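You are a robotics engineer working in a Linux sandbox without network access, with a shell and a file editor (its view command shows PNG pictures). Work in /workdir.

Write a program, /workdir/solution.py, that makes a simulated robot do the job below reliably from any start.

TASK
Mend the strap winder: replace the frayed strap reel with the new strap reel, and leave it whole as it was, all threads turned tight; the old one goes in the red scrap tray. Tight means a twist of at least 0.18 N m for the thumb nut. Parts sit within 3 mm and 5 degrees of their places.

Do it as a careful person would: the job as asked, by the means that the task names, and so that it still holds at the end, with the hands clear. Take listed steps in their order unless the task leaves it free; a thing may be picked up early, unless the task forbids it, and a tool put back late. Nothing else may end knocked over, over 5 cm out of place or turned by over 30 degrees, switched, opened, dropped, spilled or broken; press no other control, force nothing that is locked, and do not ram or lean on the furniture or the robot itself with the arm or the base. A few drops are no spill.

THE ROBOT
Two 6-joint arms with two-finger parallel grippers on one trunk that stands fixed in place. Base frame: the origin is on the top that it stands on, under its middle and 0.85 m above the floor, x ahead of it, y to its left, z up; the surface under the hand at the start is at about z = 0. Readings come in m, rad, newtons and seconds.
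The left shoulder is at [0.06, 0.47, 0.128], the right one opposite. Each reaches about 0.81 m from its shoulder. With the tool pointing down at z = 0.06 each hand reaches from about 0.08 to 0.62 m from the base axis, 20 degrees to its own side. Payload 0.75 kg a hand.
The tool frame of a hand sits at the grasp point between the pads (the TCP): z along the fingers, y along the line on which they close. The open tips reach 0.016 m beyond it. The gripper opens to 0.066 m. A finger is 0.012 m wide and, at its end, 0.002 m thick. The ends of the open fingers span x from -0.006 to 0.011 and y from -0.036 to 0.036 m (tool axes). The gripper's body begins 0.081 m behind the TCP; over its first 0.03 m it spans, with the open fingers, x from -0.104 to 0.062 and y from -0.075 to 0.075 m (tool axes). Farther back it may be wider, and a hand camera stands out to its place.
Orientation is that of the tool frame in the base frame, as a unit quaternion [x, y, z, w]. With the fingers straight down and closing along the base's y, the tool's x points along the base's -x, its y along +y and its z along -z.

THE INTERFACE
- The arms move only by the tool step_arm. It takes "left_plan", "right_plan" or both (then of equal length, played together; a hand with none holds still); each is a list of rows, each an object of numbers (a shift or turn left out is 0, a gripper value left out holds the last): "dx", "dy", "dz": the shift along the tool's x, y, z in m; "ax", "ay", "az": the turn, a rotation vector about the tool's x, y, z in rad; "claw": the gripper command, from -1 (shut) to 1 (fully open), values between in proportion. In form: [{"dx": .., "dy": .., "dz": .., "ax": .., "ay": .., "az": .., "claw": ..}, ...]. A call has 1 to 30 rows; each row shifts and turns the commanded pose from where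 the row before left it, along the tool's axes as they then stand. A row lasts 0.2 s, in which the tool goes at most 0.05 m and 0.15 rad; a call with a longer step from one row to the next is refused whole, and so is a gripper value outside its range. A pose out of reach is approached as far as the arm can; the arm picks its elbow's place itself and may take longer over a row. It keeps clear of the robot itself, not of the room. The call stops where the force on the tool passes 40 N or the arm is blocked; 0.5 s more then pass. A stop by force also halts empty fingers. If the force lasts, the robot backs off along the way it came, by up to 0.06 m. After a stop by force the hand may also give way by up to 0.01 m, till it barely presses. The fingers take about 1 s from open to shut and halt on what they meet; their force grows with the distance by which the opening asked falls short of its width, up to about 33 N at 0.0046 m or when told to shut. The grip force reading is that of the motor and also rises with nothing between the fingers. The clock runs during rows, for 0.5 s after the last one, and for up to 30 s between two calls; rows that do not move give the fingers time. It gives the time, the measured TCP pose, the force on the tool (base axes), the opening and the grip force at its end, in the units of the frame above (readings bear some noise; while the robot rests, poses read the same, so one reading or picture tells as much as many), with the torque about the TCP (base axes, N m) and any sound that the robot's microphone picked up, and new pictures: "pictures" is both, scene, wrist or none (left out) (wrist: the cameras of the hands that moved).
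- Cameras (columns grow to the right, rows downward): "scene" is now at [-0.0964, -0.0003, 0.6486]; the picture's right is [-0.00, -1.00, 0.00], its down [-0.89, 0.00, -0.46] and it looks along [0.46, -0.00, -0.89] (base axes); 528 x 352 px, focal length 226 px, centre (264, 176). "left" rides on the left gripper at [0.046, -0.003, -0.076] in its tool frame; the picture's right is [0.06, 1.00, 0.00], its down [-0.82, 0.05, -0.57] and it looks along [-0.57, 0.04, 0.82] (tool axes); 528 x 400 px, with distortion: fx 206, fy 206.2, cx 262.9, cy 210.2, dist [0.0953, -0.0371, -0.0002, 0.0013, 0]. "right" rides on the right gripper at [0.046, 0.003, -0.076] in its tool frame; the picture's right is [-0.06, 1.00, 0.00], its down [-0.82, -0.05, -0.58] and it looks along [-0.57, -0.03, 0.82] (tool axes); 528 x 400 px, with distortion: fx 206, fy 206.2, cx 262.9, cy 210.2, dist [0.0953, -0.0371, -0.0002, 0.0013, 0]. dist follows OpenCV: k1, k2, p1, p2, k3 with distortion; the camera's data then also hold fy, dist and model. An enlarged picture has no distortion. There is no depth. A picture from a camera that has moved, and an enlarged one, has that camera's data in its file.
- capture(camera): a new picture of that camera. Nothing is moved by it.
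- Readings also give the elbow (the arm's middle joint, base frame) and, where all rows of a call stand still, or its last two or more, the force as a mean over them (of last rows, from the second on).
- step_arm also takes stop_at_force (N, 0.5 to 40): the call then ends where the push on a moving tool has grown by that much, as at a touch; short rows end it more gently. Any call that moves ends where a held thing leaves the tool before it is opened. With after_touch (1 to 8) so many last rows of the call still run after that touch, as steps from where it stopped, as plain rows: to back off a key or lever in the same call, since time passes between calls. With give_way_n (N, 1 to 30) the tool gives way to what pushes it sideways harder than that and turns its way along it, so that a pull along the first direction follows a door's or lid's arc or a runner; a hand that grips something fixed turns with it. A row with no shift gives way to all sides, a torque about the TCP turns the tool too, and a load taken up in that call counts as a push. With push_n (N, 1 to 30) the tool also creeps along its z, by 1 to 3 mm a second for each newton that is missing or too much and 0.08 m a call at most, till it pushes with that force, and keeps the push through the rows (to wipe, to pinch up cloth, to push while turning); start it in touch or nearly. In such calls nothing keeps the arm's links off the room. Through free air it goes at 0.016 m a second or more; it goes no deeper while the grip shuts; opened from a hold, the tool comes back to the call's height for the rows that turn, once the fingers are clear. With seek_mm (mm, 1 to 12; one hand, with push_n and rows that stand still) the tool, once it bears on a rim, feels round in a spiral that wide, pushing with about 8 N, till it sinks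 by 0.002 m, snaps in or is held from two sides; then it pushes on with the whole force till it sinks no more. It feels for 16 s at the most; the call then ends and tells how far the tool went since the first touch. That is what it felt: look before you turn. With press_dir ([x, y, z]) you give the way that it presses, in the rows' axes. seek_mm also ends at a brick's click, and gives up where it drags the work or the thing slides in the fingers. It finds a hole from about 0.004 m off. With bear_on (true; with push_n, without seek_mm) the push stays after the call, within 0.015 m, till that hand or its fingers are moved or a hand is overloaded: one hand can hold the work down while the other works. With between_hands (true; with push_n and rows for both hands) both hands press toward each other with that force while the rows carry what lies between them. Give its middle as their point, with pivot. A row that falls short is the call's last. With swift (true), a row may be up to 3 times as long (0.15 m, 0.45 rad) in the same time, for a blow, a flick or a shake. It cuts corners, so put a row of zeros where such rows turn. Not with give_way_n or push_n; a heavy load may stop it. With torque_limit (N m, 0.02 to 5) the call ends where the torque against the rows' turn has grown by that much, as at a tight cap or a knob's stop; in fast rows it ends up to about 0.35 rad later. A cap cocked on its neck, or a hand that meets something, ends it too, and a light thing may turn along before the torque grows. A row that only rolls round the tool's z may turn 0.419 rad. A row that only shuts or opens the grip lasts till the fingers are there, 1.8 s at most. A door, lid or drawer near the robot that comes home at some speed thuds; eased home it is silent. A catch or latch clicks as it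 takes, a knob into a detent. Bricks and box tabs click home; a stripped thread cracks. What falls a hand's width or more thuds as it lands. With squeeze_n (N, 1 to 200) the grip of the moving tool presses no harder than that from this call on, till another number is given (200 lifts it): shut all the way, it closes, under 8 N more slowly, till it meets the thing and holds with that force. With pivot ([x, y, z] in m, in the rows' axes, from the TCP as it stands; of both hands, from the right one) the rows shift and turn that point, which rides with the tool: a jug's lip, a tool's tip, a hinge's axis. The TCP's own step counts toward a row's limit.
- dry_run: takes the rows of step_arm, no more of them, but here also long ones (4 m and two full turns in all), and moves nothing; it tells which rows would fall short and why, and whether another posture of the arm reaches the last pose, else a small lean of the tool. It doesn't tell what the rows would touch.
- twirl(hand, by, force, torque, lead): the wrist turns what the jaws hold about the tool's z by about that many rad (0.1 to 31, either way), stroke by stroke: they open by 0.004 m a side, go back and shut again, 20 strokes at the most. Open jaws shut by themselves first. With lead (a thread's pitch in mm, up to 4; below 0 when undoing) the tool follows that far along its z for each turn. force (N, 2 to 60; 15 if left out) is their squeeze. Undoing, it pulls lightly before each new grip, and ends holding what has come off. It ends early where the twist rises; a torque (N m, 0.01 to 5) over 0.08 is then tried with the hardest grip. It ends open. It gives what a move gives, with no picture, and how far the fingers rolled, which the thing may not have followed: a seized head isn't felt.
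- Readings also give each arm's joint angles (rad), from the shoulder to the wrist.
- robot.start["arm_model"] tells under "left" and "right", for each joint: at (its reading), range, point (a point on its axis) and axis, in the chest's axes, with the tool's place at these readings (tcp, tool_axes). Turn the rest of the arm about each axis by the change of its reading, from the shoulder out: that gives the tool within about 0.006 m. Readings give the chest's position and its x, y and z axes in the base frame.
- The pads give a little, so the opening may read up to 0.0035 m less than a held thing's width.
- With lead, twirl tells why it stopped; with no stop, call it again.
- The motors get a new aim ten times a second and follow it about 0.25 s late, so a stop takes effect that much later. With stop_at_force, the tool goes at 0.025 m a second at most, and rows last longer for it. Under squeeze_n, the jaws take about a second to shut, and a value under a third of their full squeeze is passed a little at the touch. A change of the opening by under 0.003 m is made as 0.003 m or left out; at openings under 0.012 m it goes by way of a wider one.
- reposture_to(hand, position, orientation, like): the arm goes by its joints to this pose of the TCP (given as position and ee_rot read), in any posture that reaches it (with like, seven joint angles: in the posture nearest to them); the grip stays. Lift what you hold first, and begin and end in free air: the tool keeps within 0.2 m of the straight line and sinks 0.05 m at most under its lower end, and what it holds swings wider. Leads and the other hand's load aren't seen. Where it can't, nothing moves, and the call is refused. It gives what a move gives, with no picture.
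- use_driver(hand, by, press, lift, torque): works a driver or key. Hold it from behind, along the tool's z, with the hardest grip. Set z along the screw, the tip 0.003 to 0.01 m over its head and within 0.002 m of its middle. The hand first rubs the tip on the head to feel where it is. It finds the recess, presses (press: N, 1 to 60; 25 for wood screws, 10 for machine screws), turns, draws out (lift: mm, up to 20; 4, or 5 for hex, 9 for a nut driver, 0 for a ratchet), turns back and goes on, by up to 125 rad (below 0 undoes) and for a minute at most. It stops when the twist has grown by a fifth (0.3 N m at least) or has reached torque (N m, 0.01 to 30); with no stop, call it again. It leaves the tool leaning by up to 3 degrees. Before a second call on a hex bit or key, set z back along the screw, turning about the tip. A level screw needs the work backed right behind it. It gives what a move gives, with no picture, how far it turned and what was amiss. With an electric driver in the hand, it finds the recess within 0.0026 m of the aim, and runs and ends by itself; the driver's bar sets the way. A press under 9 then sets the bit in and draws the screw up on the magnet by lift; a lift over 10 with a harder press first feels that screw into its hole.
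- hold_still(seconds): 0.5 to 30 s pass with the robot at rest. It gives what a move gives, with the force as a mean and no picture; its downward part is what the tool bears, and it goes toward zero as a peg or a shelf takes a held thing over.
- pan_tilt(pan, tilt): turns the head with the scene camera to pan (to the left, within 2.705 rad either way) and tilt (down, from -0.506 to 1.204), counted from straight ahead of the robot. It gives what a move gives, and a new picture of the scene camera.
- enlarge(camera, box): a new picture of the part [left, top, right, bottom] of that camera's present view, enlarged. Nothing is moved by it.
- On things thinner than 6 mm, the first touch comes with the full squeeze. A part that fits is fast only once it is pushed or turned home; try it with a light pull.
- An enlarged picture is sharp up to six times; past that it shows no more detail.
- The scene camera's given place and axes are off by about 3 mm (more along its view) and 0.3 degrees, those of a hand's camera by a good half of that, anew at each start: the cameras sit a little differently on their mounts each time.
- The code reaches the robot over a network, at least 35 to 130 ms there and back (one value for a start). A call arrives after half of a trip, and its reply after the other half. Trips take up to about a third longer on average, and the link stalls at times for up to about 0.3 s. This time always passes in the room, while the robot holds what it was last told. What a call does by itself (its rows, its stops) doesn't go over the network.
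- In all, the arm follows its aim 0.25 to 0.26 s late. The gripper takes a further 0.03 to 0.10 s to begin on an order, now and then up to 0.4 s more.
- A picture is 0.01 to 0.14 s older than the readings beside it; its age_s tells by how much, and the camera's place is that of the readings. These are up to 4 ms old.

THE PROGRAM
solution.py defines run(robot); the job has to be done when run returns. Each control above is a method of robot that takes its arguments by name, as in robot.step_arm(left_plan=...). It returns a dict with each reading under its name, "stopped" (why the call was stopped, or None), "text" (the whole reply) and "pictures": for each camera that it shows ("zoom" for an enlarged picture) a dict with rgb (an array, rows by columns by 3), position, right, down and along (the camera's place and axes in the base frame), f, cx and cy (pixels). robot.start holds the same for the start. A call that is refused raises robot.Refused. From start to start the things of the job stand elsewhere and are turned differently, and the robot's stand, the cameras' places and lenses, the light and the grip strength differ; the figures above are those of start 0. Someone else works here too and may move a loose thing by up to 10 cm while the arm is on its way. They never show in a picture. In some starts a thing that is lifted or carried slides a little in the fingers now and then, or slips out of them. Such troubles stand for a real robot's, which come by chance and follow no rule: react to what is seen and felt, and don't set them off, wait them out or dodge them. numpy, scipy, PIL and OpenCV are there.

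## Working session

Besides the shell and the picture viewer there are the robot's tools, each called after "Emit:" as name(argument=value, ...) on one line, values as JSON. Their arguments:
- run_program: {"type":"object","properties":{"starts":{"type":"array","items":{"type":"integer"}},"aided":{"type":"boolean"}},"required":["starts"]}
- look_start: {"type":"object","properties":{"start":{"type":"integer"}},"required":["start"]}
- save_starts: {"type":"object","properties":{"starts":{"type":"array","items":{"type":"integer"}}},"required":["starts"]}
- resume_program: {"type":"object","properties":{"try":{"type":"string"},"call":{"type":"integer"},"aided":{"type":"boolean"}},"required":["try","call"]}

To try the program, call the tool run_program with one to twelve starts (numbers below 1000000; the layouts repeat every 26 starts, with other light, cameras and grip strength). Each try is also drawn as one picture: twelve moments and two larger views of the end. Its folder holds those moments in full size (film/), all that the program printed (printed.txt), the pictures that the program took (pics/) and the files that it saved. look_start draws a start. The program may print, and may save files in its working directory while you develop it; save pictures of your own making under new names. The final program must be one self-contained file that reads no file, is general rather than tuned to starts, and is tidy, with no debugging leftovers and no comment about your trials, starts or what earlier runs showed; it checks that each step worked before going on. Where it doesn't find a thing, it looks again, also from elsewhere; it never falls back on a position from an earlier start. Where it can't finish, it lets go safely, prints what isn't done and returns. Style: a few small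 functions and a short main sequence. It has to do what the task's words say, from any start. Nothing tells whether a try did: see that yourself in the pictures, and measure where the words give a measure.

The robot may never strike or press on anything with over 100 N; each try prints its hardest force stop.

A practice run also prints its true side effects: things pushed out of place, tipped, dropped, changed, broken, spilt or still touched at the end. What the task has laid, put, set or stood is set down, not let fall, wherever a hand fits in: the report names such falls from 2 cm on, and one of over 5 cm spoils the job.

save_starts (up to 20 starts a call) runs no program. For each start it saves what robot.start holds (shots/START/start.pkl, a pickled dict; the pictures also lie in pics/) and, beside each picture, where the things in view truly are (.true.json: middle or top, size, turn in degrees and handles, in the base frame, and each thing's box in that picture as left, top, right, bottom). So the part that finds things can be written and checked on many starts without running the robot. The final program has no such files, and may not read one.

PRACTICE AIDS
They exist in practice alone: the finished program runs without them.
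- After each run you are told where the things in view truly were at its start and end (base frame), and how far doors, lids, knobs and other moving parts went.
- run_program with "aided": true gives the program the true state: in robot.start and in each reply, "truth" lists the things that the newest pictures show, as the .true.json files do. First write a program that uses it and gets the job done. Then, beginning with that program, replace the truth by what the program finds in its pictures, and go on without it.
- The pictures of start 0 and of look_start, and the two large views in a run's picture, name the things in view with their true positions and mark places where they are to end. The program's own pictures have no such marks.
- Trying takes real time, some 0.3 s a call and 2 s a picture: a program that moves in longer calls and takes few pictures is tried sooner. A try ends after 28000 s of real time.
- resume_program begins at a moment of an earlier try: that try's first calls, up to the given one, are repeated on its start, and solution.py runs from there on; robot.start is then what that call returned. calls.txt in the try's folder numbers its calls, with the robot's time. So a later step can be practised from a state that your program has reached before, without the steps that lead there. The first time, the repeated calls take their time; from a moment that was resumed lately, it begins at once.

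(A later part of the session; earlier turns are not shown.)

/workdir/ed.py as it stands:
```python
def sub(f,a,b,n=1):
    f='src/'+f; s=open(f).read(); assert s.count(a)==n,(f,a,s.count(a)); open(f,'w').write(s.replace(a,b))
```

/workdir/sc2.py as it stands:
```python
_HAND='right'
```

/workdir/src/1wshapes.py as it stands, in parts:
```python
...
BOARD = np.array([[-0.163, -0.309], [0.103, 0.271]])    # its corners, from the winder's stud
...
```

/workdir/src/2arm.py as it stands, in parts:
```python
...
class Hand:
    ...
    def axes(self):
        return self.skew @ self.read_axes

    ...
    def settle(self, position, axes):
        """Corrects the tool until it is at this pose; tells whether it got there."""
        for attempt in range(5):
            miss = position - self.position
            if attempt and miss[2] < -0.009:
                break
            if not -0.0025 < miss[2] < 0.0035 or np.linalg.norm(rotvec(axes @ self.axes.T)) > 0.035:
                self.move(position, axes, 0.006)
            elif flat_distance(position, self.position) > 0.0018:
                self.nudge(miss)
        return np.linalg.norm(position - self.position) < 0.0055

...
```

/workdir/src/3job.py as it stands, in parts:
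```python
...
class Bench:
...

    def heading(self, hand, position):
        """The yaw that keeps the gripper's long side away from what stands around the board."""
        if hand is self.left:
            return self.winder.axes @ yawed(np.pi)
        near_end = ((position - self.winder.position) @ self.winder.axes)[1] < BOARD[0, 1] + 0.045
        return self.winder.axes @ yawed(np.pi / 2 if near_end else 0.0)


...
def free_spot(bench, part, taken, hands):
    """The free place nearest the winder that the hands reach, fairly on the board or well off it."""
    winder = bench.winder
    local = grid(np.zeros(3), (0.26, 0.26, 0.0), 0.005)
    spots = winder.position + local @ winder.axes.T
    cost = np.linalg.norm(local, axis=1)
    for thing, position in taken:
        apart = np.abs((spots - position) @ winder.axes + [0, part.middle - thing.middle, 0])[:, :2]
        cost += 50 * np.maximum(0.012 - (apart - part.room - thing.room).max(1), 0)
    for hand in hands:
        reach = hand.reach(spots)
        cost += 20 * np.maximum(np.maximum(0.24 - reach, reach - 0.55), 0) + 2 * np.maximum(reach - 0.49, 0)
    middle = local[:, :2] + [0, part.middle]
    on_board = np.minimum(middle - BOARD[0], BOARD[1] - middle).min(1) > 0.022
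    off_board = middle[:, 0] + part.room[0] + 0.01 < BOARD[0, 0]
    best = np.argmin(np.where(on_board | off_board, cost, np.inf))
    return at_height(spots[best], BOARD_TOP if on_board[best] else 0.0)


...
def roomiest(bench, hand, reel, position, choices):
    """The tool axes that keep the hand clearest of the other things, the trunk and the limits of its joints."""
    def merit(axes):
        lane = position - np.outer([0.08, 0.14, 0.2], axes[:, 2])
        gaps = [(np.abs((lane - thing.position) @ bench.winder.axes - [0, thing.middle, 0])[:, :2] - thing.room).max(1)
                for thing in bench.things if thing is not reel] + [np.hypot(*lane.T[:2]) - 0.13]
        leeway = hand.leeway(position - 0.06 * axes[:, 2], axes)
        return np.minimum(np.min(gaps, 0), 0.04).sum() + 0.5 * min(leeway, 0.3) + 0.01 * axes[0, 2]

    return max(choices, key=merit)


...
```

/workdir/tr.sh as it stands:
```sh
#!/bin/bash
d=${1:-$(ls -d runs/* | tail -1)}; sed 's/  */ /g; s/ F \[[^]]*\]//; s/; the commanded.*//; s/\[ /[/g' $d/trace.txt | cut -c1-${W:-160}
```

View /workdir/runs/033_start102/film.png

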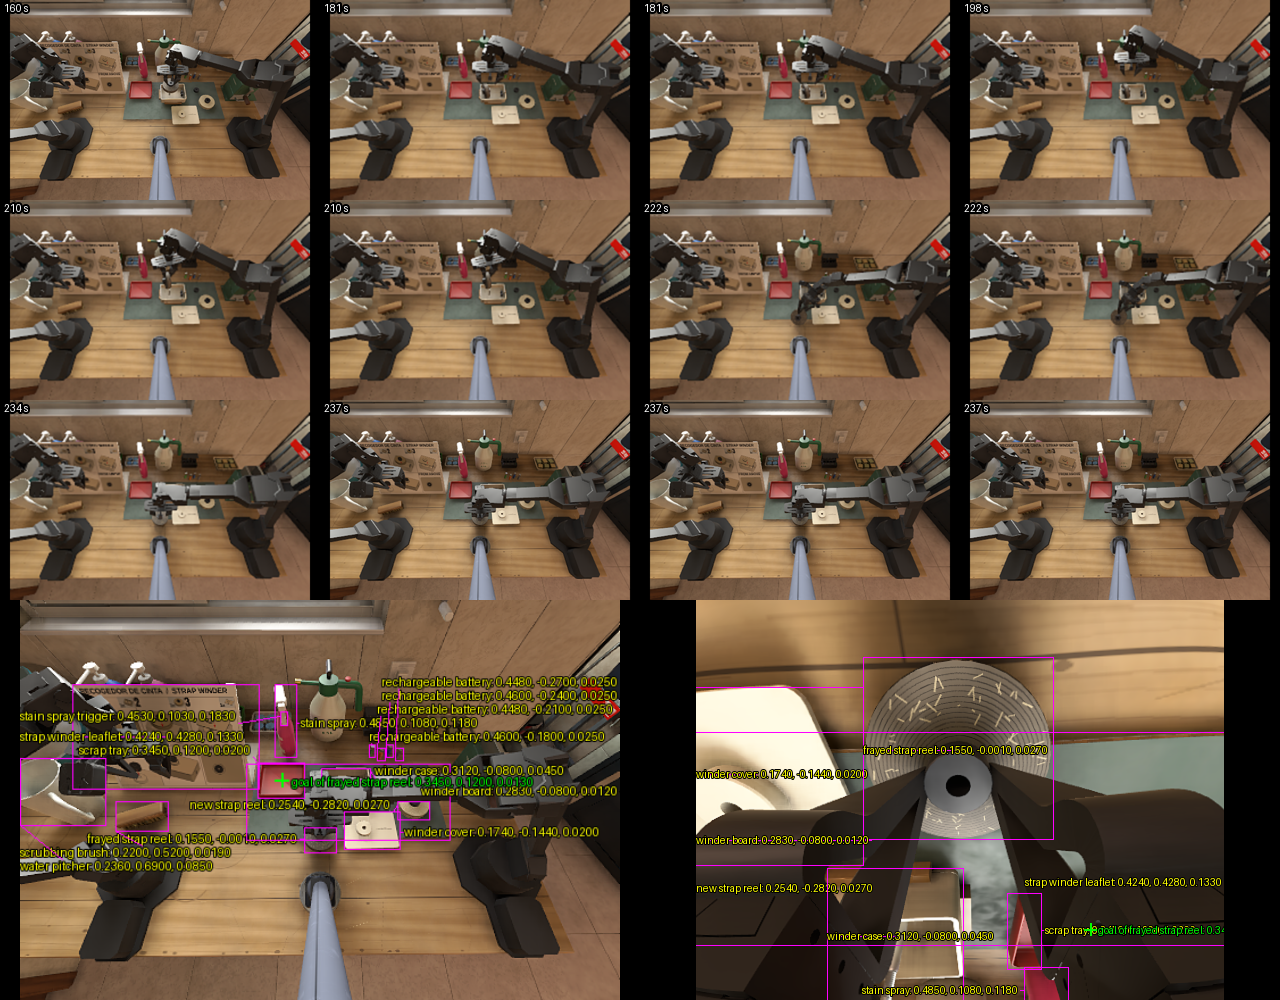

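```bash
cd /workdir && python3 mkres.py 029_start103 132 213 >/dev/null && echo "_HAND='left'" > sc2.py && ./mk.sh res.py sc2.py e17.py; cat mk.sh; cat e15.py sc.py; cat e14.py | head -30; cat mkres.py
```

```text
1271 final.py
#!/bin/bash
cd /workdir && cat src/[0-9]*.py > final.py && cat final.py "$@" devlog.py > solution.py && python3 -c "exec(open('solution.py').read())" && wc -l final.py
def _truth(robot,name):
    robot.capture(camera='scene'); t=_S['truth'].get(name); return t and (np.array(t['centre'])*1000, t['yaw'], t['tilt'])
def _drop(b,H,part,offset,name):
    try:
        pick(b,H,part); rise(H); p,_=H.load_pose
        travel(H,*H.carrying(p+np.r_[offset,0],b.winder.axes))
        H.step([{'claw':1.0}]); H.step([{'claw':-1.0}])
    except Slipped: pass
    b.robot.hold_still(seconds=1); _say('DROPPED',np.array(offset)*1000,_truth(b.robot,name))
def run(robot):
    b=_restore(robot,_BLOB,_CALL); H=b.right; H.take(robot.start); H.aim=H.angles.copy()
    part=getattr(b,_PART); name={'cover':'winder cover','old_reel':'frayed strap reel','nut':'thumb nut'}[_PART]
    for off in _OFFS:
        _drop(b,H,part,off,name)
        ok=attempt(b,transfer,H,part,put_on_stud if _PART=='nut' else fit); _say('RESULT',ok,_truth(robot,name),_truth(robot,'winder case'))
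        if not ok: break
_PART='old_reel'; _OFFS=[(-d,.07*d) for d in (.008,.1,.08,.015,.03,.045,.06)]
def run(robot):
    b=_restore(robot,_BLOB,_CALL); H=b.right; H.take(robot.start); H.aim=H.angles.copy()
    attempt(b,fit_and_tighten_nut); withdraw(b,H)
import sys,pickle,glob,base64,os
run='runs/'+sys.argv[1]; call=int(sys.argv[2])
log=pickle.load(open(run+'/log.pkl','rb'))[0]
snap=pickle.load(open(run+'/snaps.pkl','rb'))[int(sys.argv[-1])] if os.path.exists(run+'/snaps.pkl') else pickle.load(open(run+'/state.pkl','rb'))
ov=[d['pictures']['scene'] for n,k,d in log if n=='pan_tilt'][0]
blob=base64.b64encode(pickle.dumps(({k:v for k,v in log[0][2].items() if k not in('pictures','truth')},snap,ov))).decode()
open('res.py','w').write(f"\n_BLOB={blob!r}\n_CALL={call}\n")
```

Emit:
resume_program(try="029_start103", call=132)

```text
start 103: the program ran to its end; ended at 356 s after 41 calls; force stops 2, the hardest at 45 N; side effects: winder reel old is still touched; picture: runs/034_start103/film.png
truly, at the start (base frame, m): new strap reel middle [0.373, -0.182, 0.027], turned 76.0 degrees; winder cover middle [0.363, -0.03, 0.056], turned -90.0 degrees; thumb nut middle [0.363, -0.011, 0.076], turned -90.0 degrees; red scrap tray top [0.395, 0.17, 0.013], turned -90.0 degrees; stain spray trigger middle [0.503, 0.153, 0.183], turned to -0.0 degrees (shut 0.0, open 18.0); winder case middle [0.363, -0.03, 0.045], turned -90.0 degrees; winder board middle [0.333, -0.03, 0.012], turned -90.0 degrees; scrap tray middle [0.395, 0.17, 0.02], turned -90.0 degrees; stain spray middle [0.535, 0.158, 0.118], turned -170.0 degrees; rechargeable battery middle [0.498, -0.16, 0.025], turned -90.0 degrees; rechargeable battery middle [0.51, -0.13, 0.025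], turned -90.0 degrees; rechargeable battery middle [0.498, -0.22, 0.025], turned -90.0 degrees; rechargeable battery middle [0.51, -0.19, 0.025], turned -90.0 degrees; sprayer pump handle middle [0.63, 0.02, 0.241], slid to 0.0 (shut 0.0, open 0.09); grater drum middle [0.38, -0.43, 0.135], turned to 0.0 degrees (shut 0.0, open 360.0); soap flaker crank middle [0.293, -0.43, 0.098], turned to 0.0 degrees (shut 0.0, open 360.0)
truly, at the end (base frame, m): new strap reel middle [0.373, -0.182, 0.027], turned 76.0 degrees; winder cover middle [0.223, -0.139, 0.02], turned -87.0 degrees; thumb nut middle [0.083, -0.013, 0.009], turned 80.0 degrees; frayed strap reel middle [0.181, 0.003, 0.018], turned -36.0 degrees; red scrap tray top [0.395, 0.17, 0.013], turned -90.0 degrees; winder board middle [0.333, -0.03, 0.012], turned -90.0 degrees; winder case middle [0.363, -0.031, 0.045], turned -90.0 degrees; soap flaker crank middle [0.293, -0.43, 0.098], turned to 0.0 degrees (shut 0.0, open 360.0); grater drum middle [0.38, -0.43, 0.135], turned to 0.0 degrees (shut 0.0, open 360.0); scrap tray middle [0.395, 0.17, 0.02], turned -90.0 degrees; flake drawer middle [0.371, -0.43, 0.027], slid to 0.0 (shut 0.0, open 0.08); rechargeable battery middle [0.51, -0.13, 0.025], turned -90.0 degrees; rechargeable battery middle [0.498, -0.16, 0.025], turned -90.0 degrees; stain spray trigger middle [0.503, 0.153, 0.183], turned to -0.0 degrees (shut 0.0, open 18.0); stain spray middle [0.535, 0.158, 0.118], turned -170.0 degrees; rechargeable battery middle [0.51, -0.19, 0.025], turned -90.0 degrees
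truly, parts that move: stain spray trigger turns from 0 (shut) to 18 (open) degrees: -0 at the start, -0 to -0 on the way, -0 at the end; sprayer pump handle slides from 0 (shut) to 90 (open) mm: 0 at the start, 0 to 0 on the way, 0 at the end; grater drum turns from 0 (shut) to 360 (open) degrees: 0 at the start, 0 to 0 on the way, 0 at the end; soap flaker crank turns from 0 (shut) to 360 (open) degrees: 0 at the start, 0 to 0 on the way, 0 at the end; flake drawer slides from 0 (shut) to 80 (open) mm: 0 at the start, 0 to 0 on the way, 0 at the end
Trouble: the left hand met something on its way.
```

```bash
cd /workdir && ./tr.sh | cut -c1-220 | head -80
```

```text
 0 224.9 pick left frayed reel
 0 224.9 find_again left frayed reel
 134 226.8 mv l [302.6 81.4 200. ] err [0.8 -0.7 -2.7] [0.2 -0. -0. ] gap 0.066
 135 226.8 see look_down OLD_REEL q0.49 s0.59 at [264.6 31.7 96.5] d [-37.9 -49.7 61.5] rot [33.6 -4.6 -0. ] FAIL
 135 226.8 see look_down OLD_REEL q0.54 s0.85 at [351. 71.3 37.5] d [48.4 -10.1 -7.5] rot [-119.4 -45.5 -13.8] FAIL
 135 226.8 find left frayed reel 
 136 226.8 see find OLD_REEL q0.61 s1.00 at [194.8 9.9 0.4] d [-107.8 -71.5 -34.6] rot [4.2 -13. -0.5] FAIL
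 136 226.8 see find OLD_REEL q0.96 s1.00 at [184.8 7.8 39.6] d [-117.8 -73.6 -5.4] rot [0.2 -1.5 -0.1] 
 136 226.8 set_upright left frayed reel
 138 271.3 mv l [184.8 7.8 200. ] err [-2.4 -0.2 0.8] [0. -0.6 -0.2] gap 0.066
 139 271.3 see look_down OLD_REEL q0.68 s1.00 at [191.5 15.7 9.2] d [6.8 7.8 -25.8] rot [1. 4. 0.4] 
 139 271.3 see look_down OLD_REEL q1.00 s1.00 at [192.8 15.1 36.4] d [8. 7.2 -8.6] rot [1.2 -1.7 2.6] 
 139 271.3 pinch_rim left frayed reel
 141 290.3 mv l [253.2 99.4 105.7] err [1. -0.1 1.3] [-0.5 0. -0.2] gap 0.06
 142 290.3 see pinch_rim OLD_REEL q0.95 s1.00 at [192.3 7.3 39.8] d [-0.5 -7.8 3.4] rot [-2.2 1. -0. ] 
 143 292.4 mv l [231.3 60.4 74. ] err [-0.2 0.3 0.1] [0.1 0. -0. ] gap 0.06
 144 292.4 see pinch_rim OLD_REEL q0.97 s1.00 at [192.6 6.9 39.2] d [0.3 -0.4 -0.6] rot [0. 0.1 -0. ] 
 145 293.9 mv l [223. 48.1 59.7] err [1.3 -0.4 0.2] [0.2 0.1 -0.1] gap 0.06
 146 293.9 see pinch_rim OLD_REEL q0.95 s1.00 at [192.6 7.1 39.2] d [0. 0.2 0. ] rot [0.2 0. 0. ] 
 147 296.2 mv l [210.3 30.5 39.3] err [5.4 -0.9 7.4] [-1. 0.1 0.9] gap 0.0594
 148 297.4 mv l [210.3 30.5 39.3] err [5.3 -1.2 7. ] [-0.8 -0. 0.8] gap 0.0588
 149 298.6 mv l [210.3 30.5 39.3] err [5.4 -1.4 6.7] [-0.9 -0.4 0.4] gap 0.0582
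 150 299.9 mv l [210.3 30.5 39.3] err [5.4 -1.4 6.3] [-0.7 -0.6 1.3] gap 0.0576
 151 301.1 mv l [210.3 30.5 39.3] err [5.2 -1.3 6.3] [-1. -0.9 1. ] gap 0.0576
 152 301.9 STOP stopped in row 1 (left hand): the force on the tool passed its limit at 45 N (the readings are from after the stop)
 153 303.7 mv l [230.2 52.1 75.4] err [2. -1.8 6. ] [-1. 0. 0.7] gap 0.06
 154 305.6 mv l [232.2 50.3 200. ] err [1.3 1.3 -0.2] [0.2 0.1 -0.2] gap 0.06
 154 305.6 find_again left frayed reel
 156 312.6 mv l [192.6 7.1 200. ] err [-0. -1.5 -3.8] [0.5 -0.1 0.3] gap 0.066
 157 312.6 see look_down OLD_REEL q0.73 s1.00 at [189.2 12. 8.8] d [-3.5 4.9 -26.2] rot [1.6 5.1 -0.1] 
 157 312.6 see look_down OLD_REEL q1.00 s1.00 at [191. 11.2 36. ] d [-1.6 4.1 -9. ] rot [0.8 0. 3.4] 
 157 312.6 set_upright left frayed reel
 159 326.1 mv l [191. 11.2 200. ] err [0.4 -1.7 0.1] [0. -0.2 -0.4] gap 0.066
 160 326.1 see look_down OLD_REEL q0.69 s1.00 at [189.9 12.1 9.8] d [-1.1 0.9 -25.2] rot [1.3 3.3 -0. ] 
 160 326.1 see look_down OLD_REEL q1.00 s1.00 at [191. 11.3 36.3] d [-0. 0.1 -8.7] rot [1.8 -0.9 1.4] 
 160 326.1 pinch_rim left frayed reel
 162 345.3 mv l [251.1 95.8 105.6] err [-1.7 -0.3 2.1] [-0.8 0.6 -0.1] gap 0.06
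 163 345.3 see pinch_rim OLD_REEL q0.99 s1.00 at [190.6 3.5 39.8] d [-0.5 -7.8 3.5] rot [-2.6 0.1 -0. ] 
 164 347.4 mv l [229.8 56.5 74. ] err [0.7 0.2 -0.8] [-0.2 -0.1 0.3] gap 0.06
 165 347.4 see pinch_rim OLD_REEL q0.95 s1.00 at [190.7 3.3 39.4] d [0.2 -0.2 -0.4] rot [-0. 0.1 -0. ] 
 166 348.9 mv l [221.4 44.5 59.9] err [0.1 0.2 1.2] [-0.2 -0.2 -0.1] gap 0.06
 167 348.9 see pinch_rim OLD_REEL q0.97 s1.00 at [191. 3.4 39.4] d [0.3 0.1 0.1] rot [0.1 0.1 -0. ] 
 168 351.2 mv l [208.8 26.8 39.5] err [4.5 0.6 6.8] [-0.3 0.1 0.3] gap 0.0594
 169 352.4 mv l [208.8 26.8 39.5] err [4.6 -0.5 6.7] [-0.8 0.1 0.9] gap 0.0588
 170 353.6 mv l [208.8 26.8 39.5] err [4.5 -0.3 6.5] [-0.9 -0.1 0.7] gap 0.0582
 171 354.9 mv l [208.8 26.8 39.5] err [4.6 -0.4 6.3] [-0.6 -0. 0.8] gap 0.0579
 172 356.3 STOP stopped in row 3 (left hand): the force on the tool passed its limit at 40 N (the readings are from after the stop)
 172 356.3 mv l [208.8 26.8 39.5] err [4.2 -1. 6.9] [-0.6 -0.1 0.3] gap 0.0594
 172 356.3 PRINT Trouble: the left hand met something on its way.
 173 356.3 RESULT False None
```

View /workdir/runs/034_start103/film.png

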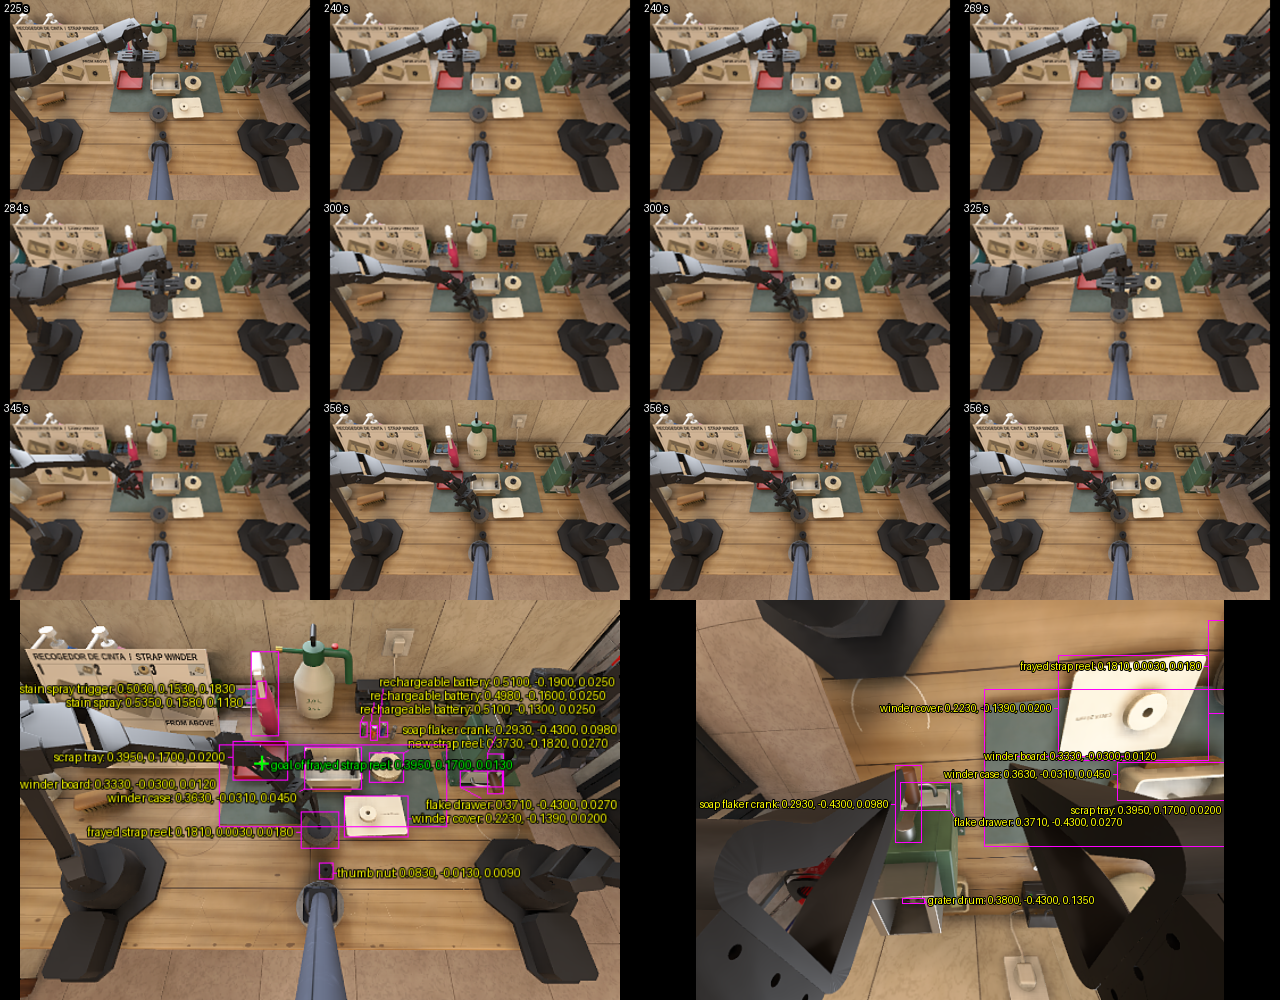

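```bash
cd /workdir && cat > t36.py <<'EOF'
from ed import sub
sub('2arm.py', """        for attempt in range(5):
            miss = position - self.position
            if attempt and miss[2] < -0.009:
                break
""", """        for held_up in (np.inf, 0.009, 0.005, 0.005, 0.005):
            miss = position - self.position
            if -miss[2] > held_up:
                break
""")
sub('3job.py', """    def heading(self, hand, position):""", """    def within_board(self, points):
        \"\"\"How far inside the board's edge these points lie.\"\"\"
        local = ((points - self.winder.position) @ self.winder.axes)[..., :2]
        return np.minimum(local - BOARD[0], BOARD[1] - local).min(-1)

    def heading(self, hand, position):""")
sub('3job.py', """    middle = local[:, :2] + [0, part.middle]
    on_board = np.minimum(middle - BOARD[0], BOARD[1] - middle).min(1) > 0.022
    off_board = middle[:, 0] + part.room[0] + 0.01 < BOARD[0, 0]
""", """    on_board = bench.within_board(spots + part.middle * winder.axes[:, 1]) > 0.022
    off_board = local[:, 0] + part.room[0] + 0.01 < BOARD[0, 0]
""")
sub('3job.py', """    \"\"\"The tool axes that keep the hand clearest of the other things, the trunk and the limits of its joints.\"\"\"
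""", """    \"\"\"The tool axes that keep the hand clearest of the other things, the trunk, the board's edge and its joints' limits.\"\"\"
""")
sub('3job.py', """        leeway = hand.leeway(position - 0.06 * axes[:, 2], axes)
        return np.minimum(np.min(gaps, 0), 0.04).sum() + 0.5 * min(leeway, 0.3) + 0.01 * axes[0, 2]
""", """        on_edge = bench.within_board(position) < 0 < bench.within_board(lane[0]) + 0.01
        leeway = hand.leeway(position - 0.06 * axes[:, 2], axes)
        return np.minimum(np.min(gaps, 0), 0.04).sum() - 0.2 * on_edge + 0.5 * min(leeway, 0.3) + 0.01 * axes[0, 2]
""")
EOF
python3 t36.py && ./mk.sh res.py sc2.py e17.py
```

```text
1276 final.py
```

Emit:
resume_program(try="029_start103", call=132)

```text
start 103: the program ran to its end; ended at 337 s after 36 calls; force stops 0; side effects: winder reel old is still touched; picture: runs/035_start103/film.png
truly, at the start (base frame, m): new strap reel middle [0.373, -0.182, 0.027], turned 76.0 degrees; winder cover middle [0.363, -0.03, 0.056], turned -90.0 degrees; thumb nut middle [0.363, -0.011, 0.076], turned -90.0 degrees; red scrap tray top [0.395, 0.17, 0.013], turned -90.0 degrees; stain spray trigger middle [0.503, 0.153, 0.183], turned to -0.0 degrees (shut 0.0, open 18.0); winder case middle [0.363, -0.03, 0.045], turned -90.0 degrees; winder board middle [0.333, -0.03, 0.012], turned -90.0 degrees; scrap tray middle [0.395, 0.17, 0.02], turned -90.0 degrees; stain spray middle [0.535, 0.158, 0.118], turned -170.0 degrees; rechargeable battery middle [0.498, -0.16, 0.025], turned -90.0 degrees; rechargeable battery middle [0.51, -0.13, 0.025], turned -90.0 degrees; rechargeable battery middle [0.498, -0.22, 0.025], turned -90.0 degrees; rechargeable battery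 middle [0.51, -0.19, 0.025], turned -90.0 degrees; sprayer pump handle middle [0.63, 0.02, 0.241], slid to 0.0 (shut 0.0, open 0.09); grater drum middle [0.38, -0.43, 0.135], turned to 0.0 degrees (shut 0.0, open 360.0); soap flaker crank middle [0.293, -0.43, 0.098], turned to 0.0 degrees (shut 0.0, open 360.0)
truly, at the end (base frame, m): new strap reel middle [0.373, -0.182, 0.027], turned 76.0 degrees; winder cover middle [0.223, -0.139, 0.02], turned -87.0 degrees; thumb nut middle [0.083, -0.013, 0.009], turned 80.0 degrees; frayed strap reel middle [0.229, -0.001, 0.027], turned -109.0 degrees; red scrap tray top [0.396, 0.17, 0.013], turned -90.0 degrees; winder board middle [0.333, -0.03, 0.012], turned -90.0 degrees; winder case middle [0.363, -0.031, 0.045], turned -90.0 degrees; soap flaker crank middle [0.293, -0.43, 0.098], turned to 0.0 degrees (shut 0.0, open 360.0); grater drum middle [0.38, -0.43, 0.135], turned to 0.0 degrees (shut 0.0, open 360.0); scrap tray middle [0.396, 0.17, 0.02], turned -90.0 degrees; flake drawer middle [0.371, -0.43, 0.027], slid to 0.0 (shut 0.0, open 0.08); rechargeable battery middle [0.51, -0.13, 0.025], turned -90.0 degrees; rechargeable battery middle [0.498, -0.16, 0.025], turned -90.0 degrees; rechargeable battery middle [0.51, -0.19, 0.025], turned -90.0 degrees; stain spray trigger middle [0.503, 0.153, 0.183], turned to -0.0 degrees (shut 0.0, open 18.0); rechargeable battery middle [0.498, -0.22, 0.025], turned -90.0 degrees
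truly, parts that move: stain spray trigger turns from 0 (shut) to 18 (open) degrees: -0 at the start, -0 to -0 on the way, -0 at the end; sprayer pump handle slides from 0 (shut) to 90 (open) mm: 0 at the start, 0 to 0 on the way, 0 at the end; grater drum turns from 0 (shut) to 360 (open) degrees: 0 at the start, 0 to 0 on the way, 0 at the end; soap flaker crank turns from 0 (shut) to 360 (open) degrees: 0 at the start, 0 to 0 on the way, 0 at the end; flake drawer slides from 0 (shut) to 80 (open) mm: 0 at the start, 0 to 0 on the way, 0 at the end
```

```bash
cd /workdir && ./tr.sh | cut -c1-220 | sed -n 10,70p
```

```text
 138 271.3 mv l [185.3 7.8 200. ] err [-3.3 0.4 0.1] [0.2 -0.6 -0.2] gap 0.066
 139 271.3 see look_down OLD_REEL q0.73 s1.00 at [191.6 15.8 9.8] d [6.2 8.1 -25.2] rot [1.7 3.9 -0. ] 
 139 271.3 see look_down OLD_REEL q1.00 s1.00 at [193. 15. 35.4] d [7.7 7.3 -9.6] rot [2.3 1.4 2.6] 
 139 271.3 pinch_rim left frayed reel
 141 287.8 mv l [127.4 95.7 105.1] err [4.2 0.6 1.4] [-0.1 -0.3 0.6] gap 0.06
 142 287.8 see pinch_rim OLD_REEL q0.91 s1.00 at [204.9 15. 35.6] d [11.9 -0.1 0.2] rot [-2.1 -3.6 -0.1] 
 143 289.9 mv l [164.8 66.7 69.4] err [-2.3 -0.6 0.3] [0.2 0.1 -0.2] gap 0.06
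 144 289.9 see pinch_rim OLD_REEL q0.94 s1.00 at [203.7 12.9 36. ] d [-1.2 -2.1 0.4] rot [-0.3 -0.4 -0. ] 
 145 291.4 mv l [173.1 53.1 56. ] err [0.6 -0.2 0.7] [0.2 0.1 -0.2] gap 0.06
 146 291.4 see pinch_rim OLD_REEL q0.95 s1.00 at [203. 12.3 36.2] d [-0.8 -0.5 0.1] rot [-0.1 -0.1 -0. ] 
 147 293.7 mv l [186.4 35.6 35.6] err [-1.1 -0.2 0.7] [-0.2 0.2 0.1] gap 0.06
 148 295.9 mv l [195.3 24.7 67.2] err [-1.3 0.4 -2.8] [0.2 0.1 -0.3] gap 0.06
 149 297.3 shut 0.0231 32.8 Mz -0.05 at [196.5 23.6 69.8]
 149 297.3 lay_down left
 150 300.4 mv l [196.5 23.6 200. ] err [2.4 3.8 -1.6] [0.3 0.1 0.9] gap 0.0216
 151 303.0 mv l [236.9 13.1 200. ] err [1.2 -1.6 0.6] [-0.2 -0.1 -0.2] gap 0.0216
 152 309.0 mv l [236.9 13.1 209. ] err [-0.9 0.6 -1.6] [-0.1 0.2 -0.3] gap 0.0216
 153 311.8 mv l [236.9 13.1 99. ] err [-0.2 -1.5 3.2] [-0.3 0.2 -0.2] gap 0.0216
 154 314.8 touch r () at [237.1 9.8 79.7] load [236.2 -13.7 42.9]
 154 314.8 let_go left
 156 318.7 mv l [237.9 39.8 106.2] err [-0.6 -0.6 -1. ] [0.3 0.2 0. ] gap 0.0507
 157 320.3 mv l [237.3 39.2 200. ] err [-0.3 1.7 0.1] [-0. 0.1 0.2] gap 0.0507
 157 320.3 find_again left frayed reel
 159 328.0 mv l [236.9 13.1 200. ] err [2.7 -0.5 -3.6] [0.4 -0.4 0.3] gap 0.0657
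 160 328.0 see look_down OLD_REEL q0.99 s1.00 at [237.7 3.4 7.7] d [0.8 -9.8 -27.3] rot [0.8 -0.2 -0. ] 
 161 330.1 mv l [237.7 3.4 137. ] err [-1. -0.6 2.3] [0. -0.1 -0.2] gap 0.0657
 162 330.1 see sight OLD_REEL q0.99 s1.00 at [237.1 2.5 8. ] d [-0.6 -0.8 0.3] rot [0.2 0.1 0. ] 
 164 333.3 mv l [234.5 1.5 72. ] err [-0.2 -0.4 0.5] [-0.3 0. -0.2] gap 0.0528
 165 333.3 see sight OLD_REEL q0.93 s0.89 at [236.6 1.5 8.3] d [-0.5 -1.1 0.3] rot [-0.1 -0.1 -0. ] 
 166 335.4 mv l [233.9 0.9 48.3] err [0.5 0.4 0.5] [-0.3 -0. -0.1] gap 0.0528
 167 336.6 shut 0.0297 32.7 Mz 0.02 at [233.9 2.5 46.2]
 168 336.6 RESULT True None
```

```bash
cd /workdir && sed -i "s/'nut':'thumb nut'}/'nut':'thumb nut','new_reel':'new strap reel'}/" e15.py && python3 mkres.py 024_start29 84 && ./mk.sh res.py sc.py e15.py && grep -n "fit_new_reel\|scrap_old_reel\|fit_cover" runs/029_start10[0145]/trace.txt
```

```text
1276 final.py
runs/029_start100/trace.txt:102:  87  152.8 scrap_old_reel 
runs/029_start100/trace.txt:181: 148  240.7 fit_new_reel 
runs/029_start100/trace.txt:220: 178  281.4 fit_cover 
runs/029_start101/trace.txt:104:  89  159.4 scrap_old_reel 
runs/029_start101/trace.txt:164: 135  232.3 fit_new_reel 
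runs/029_start101/trace.txt:201: 163  277.4 fit_cover 
runs/029_start104/trace.txt:97:  82  148.0 scrap_old_reel 
runs/029_start104/trace.txt:162: 133  222.8 fit_new_reel 
runs/029_start104/trace.txt:198: 160  261.6 fit_cover 
runs/029_start105/trace.txt:102:  87  156.6 scrap_old_reel 
runs/029_start105/trace.txt:164: 135  230.6 fit_new_reel 
runs/029_start105/trace.txt:201: 163  271.6 fit_cover 
```

Emit:
resume_program(try="024_start29", call=84)

```text
start 29: the program ran to its end; ended at 749 s after 320 calls; force stops 0; side effects: none; picture: runs/036_start29/film.png
truly, at the start (base frame, m): new strap reel middle [0.333, -0.198, 0.027], turned -43.0 degrees; winder cover middle [0.363, -0.03, 0.056], turned -90.0 degrees; thumb nut middle [0.363, -0.011, 0.076], turned -90.0 degrees; red scrap tray top [0.395, 0.17, 0.013], turned -90.0 degrees; stain spray trigger middle [0.503, 0.153, 0.183], turned to -0.0 degrees (shut 0.0, open 18.0); scrap tray middle [0.395, 0.17, 0.02], turned -90.0 degrees; winder case middle [0.363, -0.03, 0.045], turned -90.0 degrees; winder board middle [0.333, -0.03, 0.012], turned -90.0 degrees; stain spray middle [0.535, 0.158, 0.118], turned -170.0 degrees; rechargeable battery middle [0.498, -0.16, 0.025], turned -90.0 degrees; rechargeable battery middle [0.498, -0.22, 0.025], turned -90.0 degrees; rechargeable battery middle [0.51, -0.13, 0.025], turned -90.0 degrees; rechargeable battery middle [0.51, -0.19, 0.025], turned -90.0 degrees; grater drum middle [0.38, -0.43, 0.135], turned to 0.0 degrees (shut 0.0, open 360.0); soap flaker crank middle [0.293, -0.43, 0.098], turned to 0.0 degrees (shut 0.0, open 360.0); sprayer pump handle middle [0.63, 0.02, 0.241], slid to 0.0 (shut 0.0, open 0.09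)
truly, at the end (base frame, m): new strap reel middle [0.333, -0.198, 0.027], turned -43.0 degrees; winder cover middle [0.132, -0.14, 0.011], turned -89.0 degrees; thumb nut middle [0.246, -0.116, 0.018], turned 39.0 degrees; frayed strap reel middle [0.287, -0.007, 0.056], turned -76.0 degrees; red scrap tray top [0.395, 0.17, 0.013], turned -90.0 degrees; winder case middle [0.362, -0.031, 0.045], turned -90.0 degrees; winder board middle [0.333, -0.03, 0.012], turned -90.0 degrees; stain spray trigger middle [0.503, 0.153, 0.183], turned to -0.0 degrees (shut 0.0, open 18.0); scrap tray middle [0.395, 0.17, 0.02], turned -90.0 degrees; rechargeable battery middle [0.51, -0.13, 0.025], turned -90.0 degrees; rechargeable battery middle [0.498, -0.16, 0.025], turned -90.0 degrees; stain spray middle [0.535, 0.158, 0.118], turned -170.0 degrees; scrubbing brush middle [0.27, 0.57, 0.019], turned -70.0 degrees; rechargeable battery middle [0.51, -0.19, 0.025], turned -90.0 degrees; sprayer trigger button middle [0.63, -0.038, 0.21], slid to -0.0 (shut 0.0, open 0.004); sprayer pump handle middle [0.63, 0.02, 0.241], slid to 0.0 (shut 0.0, open 0.09)
truly, parts that move: stain spray trigger turns from 0 (shut) to 18 (open) degrees: -0 at the start, -0 to -0 on the way, -0 at the end; grater drum turns from 0 (shut) to 360 (open) degrees: 0 at the start, 0 to 0 on the way, 0 at the end; soap flaker crank turns from 0 (shut) to 360 (open) degrees: 0 at the start, 0 to 0 on the way, 0 at the end; sprayer pump handle slides from 0 (shut) to 90 (open) mm: 0 at the start, 0 to 0 on the way, 0 at the end; sprayer trigger button slides from 0 (shut) to 4 (open) mm: -0 at the start, -0 to -0 on the way, -0 at the end; flake drawer slides from 0 (shut) to 80 (open) mm: 0 at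 the start, 0 to 0 on the way, 0 at the end; first charger contact slides from 0 (shut) to 4 (open) mm: -0 at the start, -0 to -0 on the way, -0 at the end
Trouble: the frayed reel slipped out of the fingers.
Trouble: a place is out of reach.
Trouble: a place is out of reach.
Trouble: a place is out of reach.
Trouble: a place is out of reach.
Trouble: a place is out of reach.
Trouble: a place is out of reach.
Trouble: the frayed reel could not be put in its place.
```

```bash
cd /workdir && ./tr.sh | grep -E "DROPPED|RESULT|PRINT|STOP|set_upright|lay_down|Error|look_down|see find" | cut -c1-200 | head -90
```

```text
 97 177.4 DROPPED [-8. 0.6] None
 100 180.4 see look_down OLD_REEL q0.61 s1.00 at [348.6 -13.1 79. ] d [-6.1 -0.3 44. ] rot [8. -37.6 2.6] FAIL
 100 180.4 see look_down OLD_REEL q0.72 s1.00 at [355.2 -15. 59.4] d [0.5 -2.1 14.4] rot [-16.7 133.8 0.7] 
 101 180.4 see find OLD_REEL q0.77 s1.00 at [349.1 -17.7 73.1] d [-5.7 -4.8 38.1] rot [2.8 -41.6 1.3] 
 101 180.4 see find OLD_REEL q0.81 s1.00 at [261.7 -19.9 54.2] d [-93.1 -7. 9.2] rot [-4. -122. 2.] 
 126 257.5 RESULT True None None
 140 277.3 DROPPED [-100. 7.] None
 143 280.9 see look_down OLD_REEL q1.00 s1.00 at [260.1 -7.6 17.1] d [-1.3 -1.7 -17.9] rot [0.1 -10.6 -0. ] 
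 169 314.6 RESULT True None None
 183 333.4 DROPPED [-80. 5.6] None
 186 336.6 see look_down OLD_REEL q0.97 s1.00 at [292.1 -9.7 36.3] d [9.5 -1.6 1.3] rot [-0.4 -40.4 0.4] 
 211 370.7 RESULT True None None
 225 389.6 DROPPED [-15. 1.1] None
 228 393.3 see look_down OLD_REEL q0.42 s1.00 at [349.4 -54.9 56.9] d [5.1 -45.1 21.9] rot [30.1 14.1 0.1] FAIL
 228 393.3 see look_down OLD_REEL q0.70 s0.86 at [379.4 -41.4 80. ] d [35.1 -31.6 35. ] rot [-5.3 -118.4 3.9] 
 229 393.3 see find OLD_REEL q0.94 s1.00 at [279.8 -7.2 29. ] d [-64.5 2.6 -6. ] rot [-0.3 -32.4 0.3] 
 255 448.3 RESULT True None None
 271 469.6 DROPPED [-30. 2.1] None
 274 473.2 see look_down OLD_REEL q0.50 s0.96 at [347.6 -53.7 49.8] d [14. -43.9 14.8] rot [-3.6 21.9 0.2] FAIL
 274 473.2 see look_down OLD_REEL q0.63 s1.00 at [386.7 -29.9 62.6] d [53. -20. 17.6] rot [-10.3 -119.9 6.4] FAIL
 275 473.2 see find OLD_REEL q0.98 s1.00 at [276.3 -26. 28.4] d [-57.4 -16.2 -6.6] rot [-0.2 -30.8 0.3] 
 303 528.2 RESULT True None None
 318 548.7 DROPPED [-45. 3.1] None
 321 552.0 see look_down OLD_REEL q0.95 s0.91 at [282.5 -16.3 32.4] d [-36.3 -9.1 -2.6] rot [-0.1 -33.9 0.4] 
 329 563.6 STOP stopped in row 7 (right hand): the held thing left the tool
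 329 563.6 PRINT Trouble: the frayed reel slipped out of the fingers.
 332 566.7 see look_down OLD_REEL q0.89 s1.00 at [276. -17.4 31.8] d [13.6 0.9 -3.2] rot [-0.1 -30.7 0.4] 
 332 566.7 see look_down OLD_REEL q0.96 s1.00 at [276. -17.5 31.6] d [13.6 0.9 -13.4] rot [9.7 149.2 2.6] 
 361 618.6 RESULT True None None
 375 637.3 DROPPED [-60. 4.2] None
 378 640.5 see look_down OLD_REEL q0.68 s1.00 at [300.6 -9. 38. ] d [-3.4 -1.1 3. ] rot [-1.6 -47.5 0.2] 
 378 640.5 see look_down OLD_REEL q0.87 s1.00 at [302.2 -8.3 41. ] d [-1.8 -0.4 -4. ] rot [18.1 126.4 8.8] 
 378 640.5 set_upright right frayed reel
 381 655.0 see look_down OLD_REEL q0.60 s1.00 at [299.6 -10.2 39.3] d [-2.6 -1.9 4.3] rot [-3.7 -45.9 -0.4] FAIL
 381 655.0 see look_down OLD_REEL q0.91 s1.00 at [302.1 -8.3 41.6] d [-0.2 -0. -3.4] rot [12.1 127. 5.8] 
 382 668.5 PRINT Trouble: a place is out of reach.
 382 668.5 set_upright right frayed reel
 385 670.8 see look_down OLD_REEL q0.64 s1.00 at [299.6 -8.9 39.5] d [-2.4 -0.5 4.5] rot [-1.3 -45.5 0.2] FAIL
 385 670.8 see look_down OLD_REEL q0.93 s1.00 at [302.2 -8.3 42. ] d [0.1 0. -3. ] rot [40.2 122.3 19.7] 
 386 684.9 PRINT Trouble: a place is out of reach.
 386 684.9 set_upright right frayed reel
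 389 687.6 see look_down OLD_REEL q0.59 s1.00 at [299.2 -9. 39.7] d [-3. -0.7 4.7] rot [-1.1 -45.1 0.3] FAIL
 389 687.6 see look_down OLD_REEL q0.93 s1.00 at [302.1 -8.6 42.2] d [-0.1 -0.3 -2.8] rot [13.1 126.8 6.4] 
 390 701.2 PRINT Trouble: a place is out of reach.
 390 701.2 set_upright right frayed reel
 393 704.0 see look_down OLD_REEL q0.54 s1.00 at [297.9 -8.6 38.5] d [-4.2 0.1 3.5] rot [-0.8 -41.4 0.3] FAIL
 393 704.0 see look_down OLD_REEL q0.89 s1.00 at [302.2 -8.3 42. ] d [0.2 0.3 -3. ] rot [9.1 127. 4.1] 
 394 717.7 PRINT Trouble: a place is out of reach.
 394 717.7 set_upright right frayed reel
 397 719.8 see look_down OLD_REEL q0.63 s1.00 at [299.9 -9.7 39.5] d [-2.4 -1.4 4.5] rot [-2.9 -46.2 -0.2] FAIL
 397 719.8 see look_down OLD_REEL q0.93 s1.00 at [302. -8.3 42.2] d [-0.2 0.1 -2.8] rot [-39.1 122.6 -19.5] 
 398 733.2 PRINT Trouble: a place is out of reach.
 398 733.2 set_upright right frayed reel
 401 735.3 see look_down OLD_REEL q0.70 s1.00 at [300.4 -9.6 40. ] d [-1.6 -1.4 5. ] rot [-2.5 -47.5 -0.1] 
 401 735.3 see look_down OLD_REEL q0.95 s1.00 at [302.1 -8.4 43. ] d [0.1 -0.1 -2. ] rot [-25.5 125.3 -12.8] 
 402 748.4 PRINT Trouble: a place is out of reach.
 402 748.4 PRINT Trouble: the frayed reel could not be put in its place.
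 404 748.4 RESULT False None None
```

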